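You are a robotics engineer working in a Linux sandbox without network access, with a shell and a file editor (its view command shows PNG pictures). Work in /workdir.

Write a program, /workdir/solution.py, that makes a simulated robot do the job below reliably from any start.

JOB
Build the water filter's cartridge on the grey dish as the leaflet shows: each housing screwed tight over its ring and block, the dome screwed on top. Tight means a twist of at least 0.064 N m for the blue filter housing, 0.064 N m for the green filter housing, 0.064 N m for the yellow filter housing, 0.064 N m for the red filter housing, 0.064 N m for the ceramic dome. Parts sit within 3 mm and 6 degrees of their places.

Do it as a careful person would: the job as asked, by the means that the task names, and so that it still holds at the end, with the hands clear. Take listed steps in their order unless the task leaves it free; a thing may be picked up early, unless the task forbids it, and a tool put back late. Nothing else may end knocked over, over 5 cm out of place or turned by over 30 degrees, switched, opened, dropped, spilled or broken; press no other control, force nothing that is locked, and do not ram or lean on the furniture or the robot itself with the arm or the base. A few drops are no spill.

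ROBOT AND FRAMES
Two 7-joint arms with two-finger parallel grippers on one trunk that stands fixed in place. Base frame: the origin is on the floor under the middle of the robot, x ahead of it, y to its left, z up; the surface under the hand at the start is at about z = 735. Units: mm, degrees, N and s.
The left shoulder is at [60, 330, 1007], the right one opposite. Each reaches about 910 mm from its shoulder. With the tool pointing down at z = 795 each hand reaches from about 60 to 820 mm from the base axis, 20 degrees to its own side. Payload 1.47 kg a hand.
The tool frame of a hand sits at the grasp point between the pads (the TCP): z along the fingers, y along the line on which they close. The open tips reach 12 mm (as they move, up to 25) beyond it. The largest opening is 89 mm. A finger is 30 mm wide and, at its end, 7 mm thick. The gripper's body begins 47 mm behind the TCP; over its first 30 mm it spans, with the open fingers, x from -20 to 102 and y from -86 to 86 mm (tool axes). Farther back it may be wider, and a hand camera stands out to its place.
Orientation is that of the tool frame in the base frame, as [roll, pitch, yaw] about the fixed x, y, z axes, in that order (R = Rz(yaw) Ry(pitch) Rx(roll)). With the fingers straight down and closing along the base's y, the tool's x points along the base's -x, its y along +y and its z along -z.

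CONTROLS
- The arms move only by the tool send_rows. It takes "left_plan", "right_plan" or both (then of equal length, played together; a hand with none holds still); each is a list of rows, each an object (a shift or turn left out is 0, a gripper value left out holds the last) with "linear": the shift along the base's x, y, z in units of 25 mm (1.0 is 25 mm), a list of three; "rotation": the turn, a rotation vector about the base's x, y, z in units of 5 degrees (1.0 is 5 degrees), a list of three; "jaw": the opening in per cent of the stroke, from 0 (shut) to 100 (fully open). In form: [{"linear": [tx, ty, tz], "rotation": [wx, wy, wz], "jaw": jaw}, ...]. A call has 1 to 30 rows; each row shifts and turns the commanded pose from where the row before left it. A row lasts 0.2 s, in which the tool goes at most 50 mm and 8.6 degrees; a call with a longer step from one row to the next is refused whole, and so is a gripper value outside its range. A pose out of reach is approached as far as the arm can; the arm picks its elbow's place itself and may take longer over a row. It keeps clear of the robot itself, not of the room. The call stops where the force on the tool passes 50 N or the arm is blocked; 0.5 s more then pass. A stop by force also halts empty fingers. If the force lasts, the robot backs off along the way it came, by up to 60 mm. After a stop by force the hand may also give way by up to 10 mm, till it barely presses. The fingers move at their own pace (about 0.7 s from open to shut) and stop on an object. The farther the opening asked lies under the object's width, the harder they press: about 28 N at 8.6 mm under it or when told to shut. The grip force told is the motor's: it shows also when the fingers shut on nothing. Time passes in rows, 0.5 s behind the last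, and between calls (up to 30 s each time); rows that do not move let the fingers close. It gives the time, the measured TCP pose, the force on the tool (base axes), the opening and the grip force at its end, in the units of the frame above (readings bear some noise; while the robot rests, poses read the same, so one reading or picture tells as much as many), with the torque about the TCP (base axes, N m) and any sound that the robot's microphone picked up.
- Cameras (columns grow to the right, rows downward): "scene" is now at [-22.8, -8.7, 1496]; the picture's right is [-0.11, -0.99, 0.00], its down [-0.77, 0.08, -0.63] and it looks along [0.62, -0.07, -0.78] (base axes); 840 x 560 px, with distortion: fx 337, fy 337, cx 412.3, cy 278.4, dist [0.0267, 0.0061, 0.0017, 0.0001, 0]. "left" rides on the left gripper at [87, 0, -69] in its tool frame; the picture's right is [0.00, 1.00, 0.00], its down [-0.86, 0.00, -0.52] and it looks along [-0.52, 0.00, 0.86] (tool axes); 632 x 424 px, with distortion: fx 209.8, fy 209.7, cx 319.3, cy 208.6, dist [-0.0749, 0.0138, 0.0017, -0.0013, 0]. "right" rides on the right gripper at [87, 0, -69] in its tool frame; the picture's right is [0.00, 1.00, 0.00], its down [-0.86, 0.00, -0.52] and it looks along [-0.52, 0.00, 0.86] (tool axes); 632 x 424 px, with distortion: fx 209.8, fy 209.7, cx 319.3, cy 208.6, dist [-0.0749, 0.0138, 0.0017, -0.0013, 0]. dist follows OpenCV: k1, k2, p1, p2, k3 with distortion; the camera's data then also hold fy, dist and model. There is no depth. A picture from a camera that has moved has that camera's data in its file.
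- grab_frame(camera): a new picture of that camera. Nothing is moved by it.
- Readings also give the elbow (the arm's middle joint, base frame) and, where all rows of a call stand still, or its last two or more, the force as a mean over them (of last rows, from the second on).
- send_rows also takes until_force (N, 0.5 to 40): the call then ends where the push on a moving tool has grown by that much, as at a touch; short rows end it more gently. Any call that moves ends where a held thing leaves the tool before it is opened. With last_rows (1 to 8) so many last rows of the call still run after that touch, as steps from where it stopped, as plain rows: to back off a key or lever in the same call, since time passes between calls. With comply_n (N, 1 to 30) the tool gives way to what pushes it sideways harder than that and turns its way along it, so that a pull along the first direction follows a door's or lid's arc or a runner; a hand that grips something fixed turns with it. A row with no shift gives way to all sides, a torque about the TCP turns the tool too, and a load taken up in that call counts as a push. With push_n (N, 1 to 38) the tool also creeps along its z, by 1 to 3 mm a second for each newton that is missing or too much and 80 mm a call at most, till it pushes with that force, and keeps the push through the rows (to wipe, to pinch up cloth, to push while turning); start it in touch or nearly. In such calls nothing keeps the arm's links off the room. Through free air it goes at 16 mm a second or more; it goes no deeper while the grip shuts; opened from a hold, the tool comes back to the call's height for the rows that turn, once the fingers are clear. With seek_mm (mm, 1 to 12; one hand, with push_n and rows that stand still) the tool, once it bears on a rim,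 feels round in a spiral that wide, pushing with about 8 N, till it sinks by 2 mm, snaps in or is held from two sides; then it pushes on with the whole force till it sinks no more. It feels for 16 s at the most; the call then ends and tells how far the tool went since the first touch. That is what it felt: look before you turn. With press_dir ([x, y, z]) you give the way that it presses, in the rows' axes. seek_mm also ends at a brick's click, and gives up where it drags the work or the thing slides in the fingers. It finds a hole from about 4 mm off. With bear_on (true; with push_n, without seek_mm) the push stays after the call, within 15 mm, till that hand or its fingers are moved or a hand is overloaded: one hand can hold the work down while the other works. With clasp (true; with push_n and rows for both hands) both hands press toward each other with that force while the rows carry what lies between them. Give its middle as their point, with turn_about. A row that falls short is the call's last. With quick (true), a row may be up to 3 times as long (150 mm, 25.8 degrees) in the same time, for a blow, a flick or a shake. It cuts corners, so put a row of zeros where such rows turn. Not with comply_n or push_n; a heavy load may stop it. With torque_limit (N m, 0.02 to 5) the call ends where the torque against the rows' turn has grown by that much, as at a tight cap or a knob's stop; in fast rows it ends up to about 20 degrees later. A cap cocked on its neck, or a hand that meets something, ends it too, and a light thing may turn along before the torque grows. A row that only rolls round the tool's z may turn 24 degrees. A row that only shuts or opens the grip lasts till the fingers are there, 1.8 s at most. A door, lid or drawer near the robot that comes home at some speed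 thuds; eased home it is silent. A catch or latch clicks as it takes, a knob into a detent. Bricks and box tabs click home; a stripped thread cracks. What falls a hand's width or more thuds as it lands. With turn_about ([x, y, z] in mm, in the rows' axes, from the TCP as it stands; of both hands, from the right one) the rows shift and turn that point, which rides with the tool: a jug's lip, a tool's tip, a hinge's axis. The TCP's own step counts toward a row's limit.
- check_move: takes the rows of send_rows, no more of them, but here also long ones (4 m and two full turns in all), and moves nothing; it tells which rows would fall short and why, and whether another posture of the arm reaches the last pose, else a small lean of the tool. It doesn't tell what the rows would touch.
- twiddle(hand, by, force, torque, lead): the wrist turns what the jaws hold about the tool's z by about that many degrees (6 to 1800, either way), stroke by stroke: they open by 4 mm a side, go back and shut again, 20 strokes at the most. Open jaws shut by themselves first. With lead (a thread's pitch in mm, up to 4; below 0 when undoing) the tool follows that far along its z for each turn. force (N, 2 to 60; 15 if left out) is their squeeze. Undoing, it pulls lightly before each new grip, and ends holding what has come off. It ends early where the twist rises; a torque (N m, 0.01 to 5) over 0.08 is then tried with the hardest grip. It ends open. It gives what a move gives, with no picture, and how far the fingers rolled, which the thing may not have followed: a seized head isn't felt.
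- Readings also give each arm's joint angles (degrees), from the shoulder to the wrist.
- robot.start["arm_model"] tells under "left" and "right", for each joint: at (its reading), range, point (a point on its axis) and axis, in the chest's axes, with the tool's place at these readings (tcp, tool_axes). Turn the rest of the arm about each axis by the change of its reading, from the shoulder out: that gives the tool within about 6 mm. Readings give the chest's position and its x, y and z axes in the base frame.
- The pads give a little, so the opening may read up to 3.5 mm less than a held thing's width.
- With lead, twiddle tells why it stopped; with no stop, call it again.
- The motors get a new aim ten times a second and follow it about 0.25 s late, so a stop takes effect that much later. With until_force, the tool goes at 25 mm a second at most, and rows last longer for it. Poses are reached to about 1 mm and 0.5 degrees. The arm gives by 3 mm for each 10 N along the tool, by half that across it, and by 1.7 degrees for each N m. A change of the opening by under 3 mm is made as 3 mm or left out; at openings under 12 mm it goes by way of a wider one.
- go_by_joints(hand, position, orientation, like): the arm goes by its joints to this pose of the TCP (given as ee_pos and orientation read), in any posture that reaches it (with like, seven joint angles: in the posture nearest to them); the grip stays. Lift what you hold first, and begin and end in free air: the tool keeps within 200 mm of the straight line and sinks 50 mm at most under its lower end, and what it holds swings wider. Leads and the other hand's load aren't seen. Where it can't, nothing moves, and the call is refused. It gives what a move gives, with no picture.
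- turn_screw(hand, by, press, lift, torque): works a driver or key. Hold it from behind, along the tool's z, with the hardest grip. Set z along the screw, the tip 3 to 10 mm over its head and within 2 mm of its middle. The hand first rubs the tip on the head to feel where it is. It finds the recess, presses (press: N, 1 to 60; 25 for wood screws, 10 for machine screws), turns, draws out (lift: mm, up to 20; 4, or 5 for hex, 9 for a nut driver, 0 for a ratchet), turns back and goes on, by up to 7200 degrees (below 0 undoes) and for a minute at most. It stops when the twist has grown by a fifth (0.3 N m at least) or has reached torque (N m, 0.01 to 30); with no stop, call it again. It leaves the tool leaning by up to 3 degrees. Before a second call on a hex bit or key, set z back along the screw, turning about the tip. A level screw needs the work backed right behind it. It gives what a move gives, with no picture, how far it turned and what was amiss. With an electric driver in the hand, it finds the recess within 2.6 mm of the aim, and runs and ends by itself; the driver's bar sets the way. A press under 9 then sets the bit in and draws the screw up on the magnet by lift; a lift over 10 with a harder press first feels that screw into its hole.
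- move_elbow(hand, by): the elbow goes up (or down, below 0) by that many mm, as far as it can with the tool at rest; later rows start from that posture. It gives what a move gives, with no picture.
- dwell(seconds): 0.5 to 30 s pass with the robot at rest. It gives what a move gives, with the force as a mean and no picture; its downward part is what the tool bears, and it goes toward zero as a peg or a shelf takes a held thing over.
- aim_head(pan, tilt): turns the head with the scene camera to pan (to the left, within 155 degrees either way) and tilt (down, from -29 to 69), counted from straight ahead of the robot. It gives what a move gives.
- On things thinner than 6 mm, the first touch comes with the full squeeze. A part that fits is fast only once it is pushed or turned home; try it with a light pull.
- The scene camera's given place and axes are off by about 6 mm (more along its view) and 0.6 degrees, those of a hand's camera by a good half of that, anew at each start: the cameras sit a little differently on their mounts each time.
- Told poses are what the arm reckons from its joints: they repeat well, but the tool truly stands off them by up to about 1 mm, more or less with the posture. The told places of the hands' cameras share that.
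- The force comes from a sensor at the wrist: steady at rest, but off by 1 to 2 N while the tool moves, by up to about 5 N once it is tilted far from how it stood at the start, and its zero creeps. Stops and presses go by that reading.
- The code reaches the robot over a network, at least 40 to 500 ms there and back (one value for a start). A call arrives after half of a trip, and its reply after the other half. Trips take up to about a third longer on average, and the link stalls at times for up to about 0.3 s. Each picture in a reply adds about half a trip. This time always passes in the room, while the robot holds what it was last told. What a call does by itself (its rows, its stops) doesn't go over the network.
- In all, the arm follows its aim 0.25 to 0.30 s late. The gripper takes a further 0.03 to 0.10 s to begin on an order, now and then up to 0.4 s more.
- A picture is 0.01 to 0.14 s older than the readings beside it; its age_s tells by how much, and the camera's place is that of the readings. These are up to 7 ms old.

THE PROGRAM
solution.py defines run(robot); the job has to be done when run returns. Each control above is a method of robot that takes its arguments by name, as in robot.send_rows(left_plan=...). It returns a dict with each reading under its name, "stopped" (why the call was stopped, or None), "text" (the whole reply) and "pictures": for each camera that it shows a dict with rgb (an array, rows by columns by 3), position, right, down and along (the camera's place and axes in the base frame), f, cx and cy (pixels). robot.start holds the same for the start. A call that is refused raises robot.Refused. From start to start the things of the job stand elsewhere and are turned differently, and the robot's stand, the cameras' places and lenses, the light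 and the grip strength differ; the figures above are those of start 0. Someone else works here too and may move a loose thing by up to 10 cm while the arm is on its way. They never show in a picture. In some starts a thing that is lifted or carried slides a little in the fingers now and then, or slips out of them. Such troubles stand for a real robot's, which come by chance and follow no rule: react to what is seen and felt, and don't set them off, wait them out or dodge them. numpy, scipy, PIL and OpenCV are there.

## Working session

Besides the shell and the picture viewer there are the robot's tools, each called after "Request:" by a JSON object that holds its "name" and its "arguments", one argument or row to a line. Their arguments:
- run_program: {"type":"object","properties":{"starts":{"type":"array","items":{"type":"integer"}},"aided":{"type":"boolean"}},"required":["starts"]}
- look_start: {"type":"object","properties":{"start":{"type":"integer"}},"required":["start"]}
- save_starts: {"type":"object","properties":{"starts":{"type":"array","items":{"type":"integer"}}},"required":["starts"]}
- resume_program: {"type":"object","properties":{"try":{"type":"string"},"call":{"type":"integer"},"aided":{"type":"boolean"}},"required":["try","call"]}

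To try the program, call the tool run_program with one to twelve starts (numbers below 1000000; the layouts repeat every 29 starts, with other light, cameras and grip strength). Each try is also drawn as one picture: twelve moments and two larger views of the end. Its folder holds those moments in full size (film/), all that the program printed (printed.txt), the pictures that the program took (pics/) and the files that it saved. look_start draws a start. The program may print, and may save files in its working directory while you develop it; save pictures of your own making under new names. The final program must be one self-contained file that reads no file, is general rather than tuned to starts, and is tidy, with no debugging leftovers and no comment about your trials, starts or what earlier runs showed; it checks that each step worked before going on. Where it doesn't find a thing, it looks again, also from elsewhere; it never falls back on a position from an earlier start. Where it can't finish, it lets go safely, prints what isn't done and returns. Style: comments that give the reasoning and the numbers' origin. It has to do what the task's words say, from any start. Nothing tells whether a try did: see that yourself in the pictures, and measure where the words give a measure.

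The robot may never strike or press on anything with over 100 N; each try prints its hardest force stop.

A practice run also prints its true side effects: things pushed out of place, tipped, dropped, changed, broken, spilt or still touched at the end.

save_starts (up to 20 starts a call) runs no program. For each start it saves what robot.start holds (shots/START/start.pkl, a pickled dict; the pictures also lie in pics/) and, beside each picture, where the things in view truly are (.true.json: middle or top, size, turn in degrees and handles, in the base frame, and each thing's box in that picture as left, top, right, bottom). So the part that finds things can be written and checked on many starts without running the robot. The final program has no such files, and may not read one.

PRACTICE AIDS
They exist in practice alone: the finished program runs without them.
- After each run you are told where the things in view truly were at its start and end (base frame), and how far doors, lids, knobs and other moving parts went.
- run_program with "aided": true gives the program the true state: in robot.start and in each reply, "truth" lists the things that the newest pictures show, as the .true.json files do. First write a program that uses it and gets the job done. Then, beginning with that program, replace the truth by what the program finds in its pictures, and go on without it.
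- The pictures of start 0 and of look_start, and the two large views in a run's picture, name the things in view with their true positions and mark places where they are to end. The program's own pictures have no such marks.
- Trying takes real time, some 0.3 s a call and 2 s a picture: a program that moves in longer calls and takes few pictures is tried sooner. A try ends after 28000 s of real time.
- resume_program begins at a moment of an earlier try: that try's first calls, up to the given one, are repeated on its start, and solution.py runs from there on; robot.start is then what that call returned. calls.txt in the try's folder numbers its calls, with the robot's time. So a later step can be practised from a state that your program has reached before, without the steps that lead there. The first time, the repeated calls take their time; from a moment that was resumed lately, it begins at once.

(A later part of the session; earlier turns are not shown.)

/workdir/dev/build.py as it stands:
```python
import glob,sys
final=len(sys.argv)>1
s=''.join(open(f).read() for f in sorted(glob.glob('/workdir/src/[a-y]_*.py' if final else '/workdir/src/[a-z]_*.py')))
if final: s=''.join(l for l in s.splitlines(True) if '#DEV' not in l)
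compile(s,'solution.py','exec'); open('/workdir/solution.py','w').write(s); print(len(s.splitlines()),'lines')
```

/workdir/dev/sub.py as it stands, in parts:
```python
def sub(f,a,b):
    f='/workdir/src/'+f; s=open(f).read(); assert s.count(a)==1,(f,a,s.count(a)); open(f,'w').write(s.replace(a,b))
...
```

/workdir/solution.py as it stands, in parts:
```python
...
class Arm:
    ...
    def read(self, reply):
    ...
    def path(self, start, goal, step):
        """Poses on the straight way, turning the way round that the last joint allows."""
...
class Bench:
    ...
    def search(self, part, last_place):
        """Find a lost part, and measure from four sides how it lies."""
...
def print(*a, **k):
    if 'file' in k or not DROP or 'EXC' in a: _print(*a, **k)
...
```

```bash
cd /workdir && cat src/g_job.py; cat src/z_dev.py
```

```text
# -------------------------------------------------------------------------------------- the job

ATTEMPTS = 12      # at one part; setting a fallen one upright takes up to three of them
TOO_HIGH = 2.3     # the arm's reckoning errs by 1 mm; what hangs on a neck is 3.6 mm up or more
TIGHT = 0.16       # two and a half times the twist asked, half of that at which the dish slips


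class Job(Bench):
    def __init__(self, robot):
        super().__init__(robot)
        self.floor = TABLE + DISH_FLOOR      # height of the uppermost floor
        # Of the part in work:
        self.on_stack, self.last_place, self.failed_grips = False, None, []

    def seat(self, part):
        """Where the part's foot belongs."""
        return np.r_[self.dish.foot[:2], self.floor + RING_SEAT * (part.kind == 'housing')]

    # ---- taking a part and putting it down

    def poses_over_stack(self, arm, part, pose_at):
        """Awkwardness of bringing the part to its seat with each twist of the hand."""
        seat, skip = self.seat(part), self.built + [part]
        return {twist: self.awkwardness(arm, pose_at(seat, arm.bearing(seat) + twist),
                                        open_width(part), skip)
                for twist in range(-120, 121, 10)}

    def grip_cost(self, arm, part, pose):
        """How ill a grip suits where the part lies. Near, upright and untwisted is best."""
        tcp, tool = pose
        ground = part.skin(part.foot, part.axis)[:, 2].min()
        points, radii = arm.body(*pose, open_width(part))
        if ((points[:, 2] - radii).min() < ground - 2
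                or not LEAN_RANGE[0] - 1 < lean_of(tool) < LEAN_RANGE[1] + 1):
            return np.inf
        cost = (self.awkwardness(arm, pose, open_width(part), [part])
                + angle_between(tool[:, 2], -UP) + abs(arm.twist(*pose)) / 15
                + np.linalg.norm(tcp - arm.shoulder) / 50)
        if part.kind == 'ring' and abs(ground - TABLE - RAIL_HEIGHT) < 2:
            cost += min(abs(heading_of(tool)), 30)       # the fingers had best shut along the rails
        for place, axes in self.failed_grips:
            cost += 60 * (np.linalg.norm(tcp - place) < 15 and abs(tool[:, 1] @ axes[:, 1]) > .9)
        return cost

    def choose_grip(self, part):
        """The arm, heading, lean and side that suit best, both here and over the stack."""
        if part.kind == 'ring':
            leans, sides = (RING_LEAN,), (1, -1)
        else:
            leans, sides = LEANS + (-20,) + RIGHTING_LEANS * int(part.axis[2] < .9), (0,)
        options = []
        for arm, lean in itertools.product(self.arms, leans):
            over_stack = self.poses_over_stack(arm, part, partial(grip_pose, part, lean=lean))
            onward = min(100, *over_stack.values()) + 100 * (abs(lean) > 90)    # 100 for a new grip
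            for heading, side in itertools.product(range(-180, 180, 10), sides):
                pose = grip_pose(part, part.foot, heading, lean, side, part.axis)
                options.append((self.grip_cost(arm, part, pose) + onward, arm, heading, lean, side))
        cost, *grip = min(options, key=lambda option: option[0])
        if cost == np.inf:
            part.foot = None
            raise Trouble('it is out of reach')
        dev('grip', part, None, cost, grip[0].side, grip[1:])  #DEV
        return grip

    def look_closely(self, part):
        """Measure an upright part under the hand; true if it still stands where it stood."""
        view, before = self.arm.look(), part.foot
        rivals = [other for other in self.loose + [self.dish]
                  if other.foot is not None and np.linalg.norm(other.foot - before) < 200]
        score, foot = find_parts([view], rivals, near(before, STRAY), 2).get(part, (0, before))
        fit = Fit([view], part, foot, [3, 3], search=3)
        dev('close', part, fit.foot, score, fit.support, fit=fit)  #DEV
        if score < .25 or fit.support < .4:       # both its colour and its edges have to show
            part.foot = None
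            raise Trouble('it is not where it was seen')
        part.foot = fit.foot
        return np.linalg.norm(part.foot - before) < 10

    def take(self, part, measured):
        """Grip and lift the part; unless it has just been measured, after a look from close by."""
        for _ in range(4):
            self.last_place = np.r_[part.foot[:2], max(TABLE, part.foot[2] - 30)]
            arm, *grip = self.choose_grip(part)
            self.use(arm)
            arm.jaw(open_width(part))
            tcp, tool = grip_pose(part, part.foot, *grip, part.axis)
            away = unit(UP - tool[2, 1] * tool[:, 1])                # upward between the pads
            self.travel(tcp + HOVER * away, tool)
            if measured or self.look_closely(part):
                break
        else:
            raise Trouble('it does not stay in one place')
        tcp, tool = grip_pose(part, part.foot, *grip, part.axis)
        foot, part.foot = part.foot, None
        self.failed_grips.append((tcp, tool))
        arm.feel(tcp, 4, 5)
        if arm.tcp[2] - tcp[2] > 3:
            raise Trouble('the fingers met something on the way down')
        arm.jaw(max(grip_width(part) - SQUEEZE, 0))
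        # The pads give by up to 3.5 mm; a ring's curved wall reads wider than it is thick.
        less, more = (2.3, 3.5) if part.kind == 'ring' else (4, 2)
        if not -less < arm.width - grip_width(part) < more:
            raise Trouble(f'the fingers shut to {arm.width:.1f} mm')
        self.failed_grips.pop()
        self.hold = Hold(part, (foot - arm.tcp) @ arm.tool, part.axis @ arm.tool, arm.width)
        if part.kind != 'ring':
            self.hold.foot[1] = 0      # the fingers centre it
        arm.rise(HOVER)
        self.check_hold()

    def check_hold(self):
        if abs(self.arm.width - self.hold.width) > 2:
            raise Trouble('it slipped in the fingers')

    def release(self, clearance=CLEARANCE):
        self.hold = None
        self.arm.jaw(self.arm.width + clearance)
        self.arm.rise(HOVER)

    def free_spot(self):
        """The tool's pose that has the held part on the table near the dish, with room for this
        grip and for the next, which may lean the other way."""
        arm, hold = self.arm, self.hold
        spots = grid(np.array([[380., -360.], [700., 360.]]), 20).reshape(-1, 2)
        spots = np.column_stack([spots, np.full(len(spots), TABLE)])
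        costs = (np.linalg.norm(spots - self.dish.foot, axis=1) / 10
                 + np.maximum(85 - self.gaps(spots - 200 * UP).min(1), 0))     # half a hand's width
        options = []
        for index, twist in itertools.product(np.argsort(costs)[:400], range(-90, 91, 45)):
            heading = arm.bearing(spots[index]) + twist
            tcp, tool = hold.pose_for(spots[index], heading)
            tcp = tcp + (TABLE - hold.skin(tcp, tool)[:, 2].min()) * UP
            cost = sum(self.awkwardness(arm, (tcp, axes), open_width(hold.part), ())
                       for axes in (tool, tool_axes(heading, sum(LEAN_RANGE) - lean_of(tool))))
            options.append((costs[index] + cost, tcp, tool))
        return min(options, key=lambda option: option[0])[1:]

    def put_down(self):
        """Put the held part on the table, as upright as may be, to take it anew from there."""
        arm, hold, part = self.arm, self.hold, self.hold.part
        tcp, tool = self.free_spot()
        self.travel(tcp + HOVER * UP, tool)
        arm.feel(tcp - 5 * UP, 3, 3)
        foot, axis = hold.place(arm.tcp, arm.tool)
        self.last_place = np.r_[foot[:2], TABLE]
        if axis[2] > .85:        # from up to 30 degrees it rocks back onto its foot
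            part.foot, part.axis = self.last_place, UP
            self.release()
        else:                    # on its side it rolls a little, and a touch would tip it over
            self.release(3 * CLEARANCE)
        dev('put', part, foot, axis)  #DEV

    def let_go(self):
        """After any trouble: free the hand without dropping what it still holds."""
        arm, hold = self.arm, self.hold
        arm.send([{}] * 3)       # time for the fingers to shut, if they are empty
        arm.aim, arm.aim_tool = arm.tcp, arm.tool
        if hold and arm.width > max(grip_width(hold.part) - SQUEEZE, 0) + 1.2:
            self.put_down()
            return
        if hold:
            self.last_place = np.r_[hold.place(arm.tcp, arm.tool)[0][:2], TABLE]
            self.on_stack = np.linalg.norm((self.last_place - self.dish.foot)[:2]) < 25
        self.release()

    # ---- setting it on the stack

    def heading_over_stack(self):
        """The heading at which the held part is best set on, or None if this grip cannot do it."""
        arm, hold = self.arm, self.hold
        now = arm.twist(arm.tcp, arm.tool)
        cost, twist = min((cost + abs(twist - now) / 15, twist) for twist, cost
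                          in self.poses_over_stack(arm, hold.part, hold.pose_for).items())
        if cost < 100 and LEAN_RANGE[0] < hold.lean < LEAN_RANGE[1]:
            return arm.bearing(self.dish.foot) + twist
        return None

    def measure_hold(self, view):
        """A ring turns and tips in the pinch; the other parts can only be off sideways."""
        arm, hold = self.arm, self.hold
        foot, axis = hold.place(arm.tcp, arm.tool)
        if hold.part.kind == 'ring':
            fit = Fit([view], hold.part, foot, [3, 3, 1, 6, 6], axis)
        else:
            fit = Fit([view.unmasked()], hold.part, foot, [3, 3], axis)
        dev('expect', hold.part, foot)  #DEV
        dev('held', hold.part, fit.foot, fit.support, fit.state[3:5], fit=fit)  #DEV
        if fit.support > .33:        # with fewer of its edges in sight, the grip's reckoning stands
            hold.foot, hold.axis = (fit.foot - arm.tcp) @ arm.tool, fit.axis @ arm.tool

    def set_on(self, part):
        """Lower the held part onto the stack and let it go, or put it down for a better grip."""
        arm, hold = self.arm, self.hold
        top = max(other.foot[2] + other.height for other in self.built)
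        for _ in range(4):
            heading = self.heading_over_stack()
            if heading is None:
                self.put_down()
                return
            # The neck is seen through a ring, but only beside a solid part.
            back = 0 if part.kind == 'ring' else 40 * spokes(np.radians(heading))
            self.travel(*hold.pose_for(np.r_[self.dish.foot[:2], top + 25] - back, heading))
            view = arm.look()
            self.check_hold()
            if self.measure_stack(view, part, *hold.place(arm.tcp, arm.tool)):
                break
        else:
            raise Trouble('the dish does not stay in one place')
        self.measure_hold(view)
        seat = self.seat(part)
        arm.go(*(hold.pose_for(np.r_[seat[:2], top + height], heading) for height in (20, 6)))
        offset = arm.trim(arm.aim) * [1, 1, 0]
        dev('over', part, arm.tcp + arm.tool @ hold.foot, offset)  #DEV
        tcp, _ = hold.pose_for(seat, heading)
        # A ring falls the last 12 mm: the finger inside it cannot pass the neck.
        arm.feel(tcp + offset - 3 * UP, 2 if part.kind == 'ring' else 6, 1.5)
        self.check_hold()
        dev('touch', part, arm.tcp + arm.tool @ hold.foot, arm.tcp - tcp)  #DEV
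        if part.kind != 'ring' and arm.tcp[2] - tcp[2] > 5:      # it stands on the neck's rim
            arm.seek()
            dev('seek', part, arm.tcp + arm.tool @ hold.foot, arm.tcp - tcp, arm.force)  #DEV
        self.on_stack, self.last_place = True, self.dish.foot
        self.release()

    # ---- seating and tightening

    def reach_round(self, arm, part):
        """The least lean at which the hand can swing round the part by 60 degrees or more, with
        the first and last heading of that swing."""
        seat = self.seat(part)
        headings = arm.bearing(seat) + np.arange(110, -111, -10)
        for lean in LEANS:
            runs = itertools.groupby(headings, lambda heading: 45 > self.awkwardness(
                arm, tip_pose(seat, 2 * part.radius, heading, lean), FULL_OPENING, self.built))
            run = max((list(run) for free, run in runs if free), key=len, default=[])
            if len(run) > 6:
                return lean, run[0], run[-1]
        return np.inf, None, None

    def come_over_stack(self, part):
        """Look at the stack with the arm that reaches it best; returns how that swings round it."""
        for _ in range(4):
            swings = {arm: self.reach_round(arm, part) for arm in self.arms}
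            arm = min(swings, key=lambda arm: (swings[arm][0], arm is not self.arm))
            lean, first, last = swings[arm]
            if first is None:
                raise Trouble('the stack is out of reach')
            self.use(arm)
            arm.jaw(FULL_OPENING)
            above = self.seat(part) + (part.height + 45) * UP
            self.travel(*tip_pose(above, FULL_OPENING, (first + last) / 2, lean))
            if self.measure_stack(arm.look(), part, self.seat(part), UP):
                return lean, first, last
        raise Trouble('the dish does not stay in one place')

    def feel_top(self, part, heading, lean):
        """How far the top stands over where it belongs. For a ring that is the top of the neck."""
        arm = self.arm
        top = self.seat(part) + max(part.height, NECK_HEIGHT) * UP
        width = 0 if part.kind == 'dome' else 2 * part.radius - 20       # the tips over its rim
        tcp, tool = tip_pose(top, width, heading, lean)
        above = tcp + 35 * UP
        arm.go((np.r_[arm.aim[:2], max(arm.aim[2], above[2])], arm.aim_tool), (above, tool))
        arm.jaw(width)
        arm.feel(tcp - 7 * UP, 2, 2)
        high = arm.tcp[2] - tcp[2]
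        arm.rise(20)
        dev('top', part, None, high)  #DEV
        return high

    def clasp(self, part, high, heading, lean, squeeze):
        """Shut the fingers across the part on the stack, which centres it along their line.
        Returns whether they felt it."""
        arm = self.arm
        # The tips must be under a ring's middle, or they ride over it, yet clear of the floor.
        lowest = {'ring': .8 + high * (high < TOO_HIGH), 'block': NECK_HEIGHT + 2}
        place = self.seat(part) + lowest.get(part.kind, 3.5 + high) * UP
        tcp, tool = tip_pose(place, 2 * part.radius, heading, lean)
        arm.swing(self.dish.foot, arm.twist(arm.aim, arm.aim_tool) - arm.twist(tcp, tool))
        arm.go((np.r_[tcp[:2], max(arm.aim[2], tcp[2])], tool))
        if arm.aim[2] > tcp[2] + 3 and arm.feel(tcp, 3, 5) and arm.tcp[2] - tcp[2] > 2:
            raise Trouble('the fingers met something beside the stack')
        arm.trim(tcp)
        arm.jaw(2 * part.radius - squeeze)
        dev('clasp', part, None, arm.width - 2 * part.radius, arm.force, arm.tcp - tcp)  #DEV
        return arm.width > 2 * part.radius - squeeze + 1.2

    def not_on_stack(self):
        self.on_stack = False
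        return Trouble('it is not on the stack')

    def settle(self, part, lean, first, last):
        """Feel whether the part has sunk onto its seat or thread, and centre it till it does."""
        arm, middle = self.arm, (first + last) / 2
        for shifts in ((45, -45), (90, 0), (-70, 20), (45, -45)):
            high = self.feel_top(part, middle, lean)
            if high < -4:
                raise self.not_on_stack()
            down = high < THREAD_PITCH * part.threaded + TOO_HIGH
            if not down or part.kind == 'ring':      # a seated ring is felt only by its width
                felt = False
                for heading in np.clip(middle + np.array(shifts), last, first):
                    arm.jaw(2 * part.radius + CLEARANCE if down else 89)
                    felt |= self.clasp(part, high, heading, lean, 4)
                self.release()
                if not felt:
                    raise self.not_on_stack()
            if down:
                return
        self.on_stack, self.last_place = False, self.seat(part)
        raise Trouble(f'it stays {high:.0f} mm too high')

    def stroke(self, angle, idle):
        """Turn the gripped part by up to this angle, or till it is tight; returns how far."""
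        arm, done, small_steps = self.arm, 0.0, 0
        while done < angle - 3 and arm.torque[2] - idle < TIGHT:
            if small_steps:          # the twist rises steeply at the end, and a stop comes late
                done += max(arm.wind(self.dish.foot, 1.5), 1)
                small_steps = 3 if arm.torque[2] - idle > .035 else small_steps - 1
            else:
                asked = min(angle - done, 110)
                turned = arm.wind(self.dish.foot, asked, torque_limit=.06)
                done += turned
                small_steps = 3 if turned < asked - 1 or abs(arm.torque[2] - idle) > .035 else 0
        return done

    def screw(self, part, lean, first, last):
        """Turn the part clockwise, stroke by stroke, till it is tight and right down."""
        arm, turned = self.arm, 0.0
        arm.jaw(open_width(part))
        while turned < 800:          # one turn takes it home
            idle = arm.torque[2]     # the sensor's zero creeps
            if not self.clasp(part, THREAD_PITCH * max(1 - turned / 360, 0), first, lean, SQUEEZE):
                raise Trouble('the fingers missed it')
            turned += self.stroke(first - last, idle)
            twist = arm.torque[2] - idle
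            dev('stroke', part, None, turned, twist, arm.force, SPY[0].T.get('filter dish', {}).get('yaw'))  #DEV
            arm.jaw(open_width(part))
            if twist >= TIGHT:
                if self.feel_top(part, heading_of(arm.aim_tool), lean) > TOO_HIGH:
                    raise Trouble('it jams on the thread')
                return
        raise Trouble('it does not come tight')

    # ---- the whole

    def install(self, part):
        """Carry on with a part from where it is; false if it had to be put down for a new grip."""
        lost = not self.on_stack and part.foot is None
        if lost:
            self.search(part, self.last_place)
            self.on_stack = np.linalg.norm(part.foot - self.seat(part)) < TOO_HIGH
        if self.on_stack:
            part.foot = None
        else:
            self.take(part, measured=lost)
            self.set_on(part)
        if self.on_stack:
            swing = self.come_over_stack(part)
            self.settle(part, *swing)
            if part.threaded:
                self.screw(part, *swing)
        return self.on_stack

    def persist(self, name, step, *arguments):
        """Repeat a step till it is done; after any trouble it begins with a free hand."""
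        troubled = False
        for _ in range(ATTEMPTS):
            try:
                if troubled:
                    self.let_go()
                    troubled = False
                if self.dish_lost:
                    self.find_dish()
                if step(*arguments):
                    return
            except (Trouble, self.robot.Refused) as trouble:
                print(f'{name}: {trouble}')
                dev('TROUBLE', arguments[0] if arguments else None, None, trouble)  #DEV
                troubled = True
        raise Trouble(f'{ATTEMPTS} attempts at the {name} failed')

    def build(self):
        for arm in reversed(self.arms):
            self.use(arm)
            arm.set_posture(*arm.rest_pose())
        self.persist('survey', self.survey)
        while self.loose:
            part = self.loose[0]
            self.on_stack, self.last_place, self.failed_grips = False, part.foot, []
            self.persist(part.name, self.install, part)
            part.foot, part.axis = self.seat(part), UP
            self.built.append(self.loose.pop(0))
            if part.kind == 'housing':
                self.floor = part.foot[2] + HOUSING_FLOOR
        self.use(None)

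    def give_up(self):
        """Put down whatever is still held, and take the hand away from the work."""
        for _ in range(3):
            try:
                self.let_go()
                self.use(None)
                return
            except (Trouble, self.robot.Refused) as trouble:
                print(f'The hand is not clear yet: {trouble}')


def run(robot):
    job = Job(robot)
    try:
        job.build()
    except (Trouble, robot.Refused) as trouble:
        print(f'Giving up: {trouble}')
        job.give_up()
    if job.loose:
        print('Not fitted:', ', '.join(part.name for part in job.loose))
    else:
        print('The cartridge is built.')


import pickle, time
np.set_printoptions(precision=1, suppress=True, floatmode='fixed', linewidth=200)
SPY = []; JOB = []; DROPPED = set(); RNG = np.random.default_rng(); DROP = 0
_init = Job.__init__
def _init2(self, robot): _init(self, robot); JOB.append(self)
Job.__init__ = _init2
_print = print
def print(*a, **k):
    if 'file' in k or not DROP or 'EXC' in a: _print(*a, **k)
def fmt(v):
    return f'{v:.2f}' if isinstance(v, (float, np.floating)) else '[' + ' '.join(f'{x:.{1 if np.abs(v).max() > .6 else 2}f}' for x in v) + ']' if isinstance(v, np.ndarray) else str(v)
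class Spy:
    def __init__(s, robot):
        s.r = robot; s.start = robot.start; s.Refused = robot.Refused; s.T = {}; s.last = robot.start; s.n = 0; s.h = 'left'; s.pic = 0
        s.log = open('log.txt', 'w', buffering=1); s.trace = open('trace.txt', 'w', buffering=1); SPY.append(s); s.t0 = time.time()
    def __getattr__(s, name):
        def call(**kw):
            key = 'left_plan' if 'left_plan' in kw else 'right_plan'; hold = JOB[0].hold if JOB else None
            if name == 'send_rows' and hold and len(kw) == 1 and 'linear' in kw[key][0] and len(kw[key]) > 1 and hold.part.name not in DROPPED:
                for k in range(len(kw[key])):
                    if RNG.random() < DROP:
                        DROPPED.add(hold.part.name); rows = [dict(r) for r in kw[key][:k + 2]]; rows[k]['jaw'] = (hold.width + 10) / .89
                        call(**{key: rows}); rep = dict(call(**{key: [{'jaw': max(hold.width - 7, 0) / .89}]})); rep['stopped'] = 'DROP'; return rep
            try: rep = getattr(s.r, name)(**kw)
            except s.Refused as e:
                print(s.n, name, 'REFUSED', e, file=s.log); raise
            s.n += 1
            s.h = 'left' if 'left_plan' in kw else 'right' if 'right_plan' in kw else kw.get('hand', s.h)
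            tr = rep.get('truth') or []
            moved = []
            for t in (tr['things'] if isinstance(tr, dict) else tr):
                o = s.T.get(t['name']); s.T[t['name']] = t
                if o and (np.abs(np.subtract(o['centre'], t['centre'])).max() > 1.5 or abs(o['tilt'] - t['tilt']) > 1.5): moved.append(t)
            if 'left_ee_pos' in rep: s.last = rep
            l = s.last; h = s.h; R = Rotation.from_euler('xyz', l[h + '_orientation'], degrees=True).as_matrix()
            print(s.n, name[:4], len(kw.get(h + '_plan', [])), h[0], l['time_s'], l[h + '_ee_pos'], l[h + '_orientation'], 'F', l[h + '_ft_force'], 'T', l[h + '_torque'][2], 'w', l[h + '_gripper_width'], l[h + '_grip_force'], 'j3', l[h + '_joint angles'][2],
                  (rep.get('stopped') or '')[:150], *[f"| {t['name'][:14]} {t['centre']} tilt {t['tilt']} inhand {fmt((np.array(t['centre']) - l[h + '_ee_pos']) @ R)}" for t in moved], file=s.trace)
            if 'seek_mm' in kw: print('   ', rep['text'][:400].replace('\n', ' '), {k: v for k, v in rep.items() if k not in s.start and k != 'truth'}, file=s.trace)
            if name == 'grab_frame':
                s.pic = s.n
                pickle.dump((rep['pictures'][kw['camera']], dict(s.T), {k: v for k, v in l.items() if k not in ('pictures', 'truth')}), open(f'p{s.n:04d}.pkl', 'wb'))
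            return rep
        return call
def dev(tag, part, foot, *more, fit=None):
    if not SPY: return
    s = SPY[0]; l = s.last; text = ''
    t = s.T.get(part.name if part else tag)
    if t:
        true = np.array([*t['centre'][:2], t['foot_top_z'][0]], float)
        y = Rotation.from_euler('xyz', l[s.h + '_orientation'], degrees=True).as_matrix()[:, 1]; x = np.cross(UP, y)
        text = f"true {true.astype(int).tolist()} tilt {t['tilt']:.0f}" + ('' if foot is None else f' err {fmt(np.array([x, y, UP]) @ (foot - true))}')
    elif foot is not None: text = fmt(foot)
    print(s.n, f"{l['time_s']:.0f}s", tag, (part.name.split()[0] + ' ' + part.kind) if part else '', text, *map(fmt, more), file=s.log)
    if fit is not None:
        with open('fits.pkl', 'ab') as f: pickle.dump((s.pic, tag, dict(fit.part.__dict__), fit.state, fit.start_frame, fit.support), f)
_run = run
def run(robot):
    robot = Spy(robot)
    try: _run(robot)
    except Exception:
        import traceback; traceback.print_exc(file=robot.log); print('EXC')
```

```bash
cd /workdir && python3 - <<'E'
import sys; sys.path.insert(0,'dev')
from sub import *
print(open('dev/sub.py').read())
E
sed -i 's/if fit.support > .33:  /if fit.support > .38:  /; s/CLEARANCE if down else 89)/CLEARANCE if down else FULL_OPENING)/' src/g_job.py && grep -n "support > .38\|if down else" src/g_job.py && python3 dev/stats.py 037 038 | head -60; grep -h " held " runs/03[78]*/log.txt | awk '{print}' | python3 -c "
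import sys,re
v=[]
for l in sys.stdin:
    m=re.search(r'held (\S+ \S+).*err (\[.*?\]) ([\d.]+)',l)
    if m: v.append((float(m.group(3)),m.group(1),m.group(2)))
for x in sorted(v)[:14]: print(x)
"; python3 dev/build.py final; python3 -m pyflakes solution.py 2>&1 | head; grep -n "DEV\|dev(" solution.py
```

```text
def sub(f,a,b):
    f='/workdir/src/'+f; s=open(f).read(); assert s.count(a)==1,(f,a,s.count(a)); open(f,'w').write(s.replace(a,b))
def between(f,a,b,new):
    f='/workdir/src/'+f; s=open(f).read(); i=s.index(a); j=s.index(b,i) if b else len(s); open(f,'w').write(s[:i]+new+s[j:])

190:        if fit.support > .38:        # with fewer of its edges in sight, the grip's reckoning stands
305:                    arm.jaw(2 * part.radius + CLEARANCE if down else FULL_OPENING)
207 116 219s seek mineral block true [544, -34, 751] tilt 0 err [-1.0 -0.3 0.3] [-1.2 -1.3 0.3] [0.6 -0.7 -0.3]
210 375 708s TROUBLE carbon block true [794, -401, 735] tilt 0 the right arm was stopped: the held thing left the tool
210 391 728s fallen carbon block true [794, -401, 735] tilt 0 0.75 [789.8 -401.4 735.0] [0.9 -1.2 1.5] 0.44
210 615 1169s seek ceramic dome true [567, 26, 879] tilt 1 err [2.9 0.6 4.5] [-2.0 -1.5 7.1] [2.4 -2.5 -0.4]
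211 459 809s TROUBLE red ring true [728, -246, 749] tilt 0 the right arm was stopped: the held thing left the tool
211 478 833s fallen red ring true [728, -246, 749] tilt 0 0.70 [706.6 -213.9 735.0] [-1.0 -1.3 1.2] 1.71
216 106 217s TROUBLE mineral block true [534, 41, 735] tilt 0 the fingers met something on the way down
216 122 240s fallen mineral block true [534, 41, 735] tilt 0 0.36 [578.0 -3.0 735.0] [0.03 0.57 -0.25] 2.70
216 479 907s TROUBLE red ring true [728, -218, 749] tilt 0 the right arm was stopped: the held thing left the tool
216 498 935s fallen red ring true [728, -218, 749] tilt 0 0.67 [704.6 -224.8 735.0] [0.1 -0.2 1.8] 0.24
cal dish err           n26 min 0.18(209:37) med 0.78 max 1.30(205:60)
cal dish sup           n26 min 0.77(207:57) med 0.82 max 0.84(209:37)
clasp fz dome          n26 min -0.60(214:616) med 0.50 max 3.00(218:622)
clasp fz housing       n104 min -0.70(214:566) med 0.40 max 3.60(216:606)
clasp fz ring          n104 min -0.70(210:238) med 0.00 max 2.00(213:101)
clasp w dome           n26 min -1.00(216:659) med -0.30 max 0.10(213:676)
clasp w housing        n104 min -1.30(208:163) med -0.30 max 0.10(216:191)
clasp w ring           n104 min -1.30(205:239) med -0.40 max 0.20(216:249)
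close block err        n52 min 0.21(209:498) med 0.85 max 1.99(207:107)
close dome err         n13 min 0.17(208:603) med 0.71 max 1.58(207:583)
close housing err      n54 min 0.07(211:392) med 0.70 max 1.68(205:526)
close ring err         n52 min 0.06(209:191) med 0.81 max 1.84(211:320)
close score carbon     n13 min 0.78(203:365) med 0.83 max 0.89(213:356)
close score coral      n13 min 0.74(204:237) med 0.77 max 0.82(209:237)
close score dome       n13 min 0.29(213:641) med 0.50 max 0.63(214:589)
close score housing    n54 min 0.33(205:136) med 0.56 max 0.69(216:153)
close score mineral    n13 min 0.35(208:105) med 0.41 max 0.46(213:107)
close score resin      n13 min 0.76(205:500) med 0.82 max 0.84(212:514)
close score ring       n52 min 0.47(213:192) med 0.72 max 0.77(214:65)
close sup block        n52 min 0.44(209:105) med 0.64 max 0.77(213:356)
close sup dome         n13 min 0.54(210:603) med 0.65 max 0.68(218:586)
close sup housing      n54 min 0.51(216:285) med 0.64 max 0.73(207:522)
close sup ring         n52 min 0.71(208:467) med 0.80 max 0.85(204:326)
held block err         n52 min 0.06(209:504) med 0.71 max 1.64(210:399)
held block sup         n52 min 0.40(205:116) med 0.54 max 0.67(209:367)
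held dome err          n13 min 0.10(216:639) med 0.81 max 3.37(210:609)
held dome sup          n13 min 0.35(210:609) med 0.54 max 0.66(209:593)
held housing err       n52 min 0.19(218:267) med 0.67 max 1.84(205:278)
held housing sup       n52 min 0.47(216:159) med 0.56 max 0.68(207:528)
held ring err          n52 min 0.10(204:74) med 0.85 max 2.40(207:456)
held ring sup          n52 min 0.64(212:345) med 0.72 max 0.75(214:72)
over block err         n52 min 0.16(212:126) med 0.85 max 1.50(207:114)
over dome err          n13 min 0.07(209:597) med 0.67 max 2.73(210:613)
over housing err       n52 min 0.14(203:402) med 0.81 max 1.81(207:267)
over ring err          n52 min 0.05(214:335) med 0.66 max 2.19(211:490)
seen carbon            n13 min 0.56(205:60) med 0.81 max 0.89(214:57)
seen coral             n13 min 0.45(212:66) med 0.66 max 0.77(214:57)
seen dome              n13 min 0.47(207:57) med 0.59 max 0.66(203:57)
seen housing           n52 min 0.46(207:57) med 0.62 max 0.75(211:51)
seen mineral           n13 min 0.27(214:57) med 0.41 max 0.46(212:66)
seen resin             n13 min 0.20(208:57) med 0.77 max 0.86(213:57)
seen ring              n52 min 0.72(204:60) med 0.76 max 0.84(209:54)
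stack dish err         n338 min 0.03(218:543) med 0.71 max 2.02(208:209)
stack dish sup         n338 min 0.56(216:159) med 0.76 max 0.84(216:262)
tilt at top block      n52 min 0.00(203:128) med 0.00 max 0.00(218:522)
tilt at top dome       n26 min 0.00(203:608) med 0.00 max 0.00(218:639)
tilt at top housing    n104 min 0.00(203:156) med 0.00 max 0.00(218:581)
tilt at top ring       n52 min 0.00(203:219) med 0.00 max 0.00(218:81)
top block              n52 min -0.88(208:393) med 0.02 max 0.90(207:517)
top dome               n13 min 2.44(214:610) med 2.84 max 3.24(213:659)
(0.35, 'ceramic dome', '[3.3 0.7 5.8]')
(0.4, 'mineral block', '[-0.40 0.58 0.60]')
(0.4, 'mineral block', '[-1.1 0.3 -0.5]')
(0.44, 'mineral block', '[0.5 -0.7 0.5]')
(0.46, 'mineral block', '[0.4 0.9 0.6]')
(0.47, 'blue housing', '[0.4 -0.9 -0.2]')
(0.47, 'coral block', '[0.6 -1.1 -0.1]')
(0.47, 'mineral block', '[-0.6 -0.5 -0.3]')
(0.48, 'coral block', '[-0.1 0.7 -0.4]')
(0.48, 'green housing', '[-0.46 -0.20 0.20]')
(0.48, 'green housing', '[0.29 -0.43 -0.30]')
(0.48, 'yellow housing', '[-0.36 -0.33 0.30]')
(0.49, 'ceramic dome', '[0.36 -0.49 0.30]')
(0.49, 'coral block', '[0.1 1.6 -0.1]')
1483 lines
python3.13: No module named pyflakes
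```

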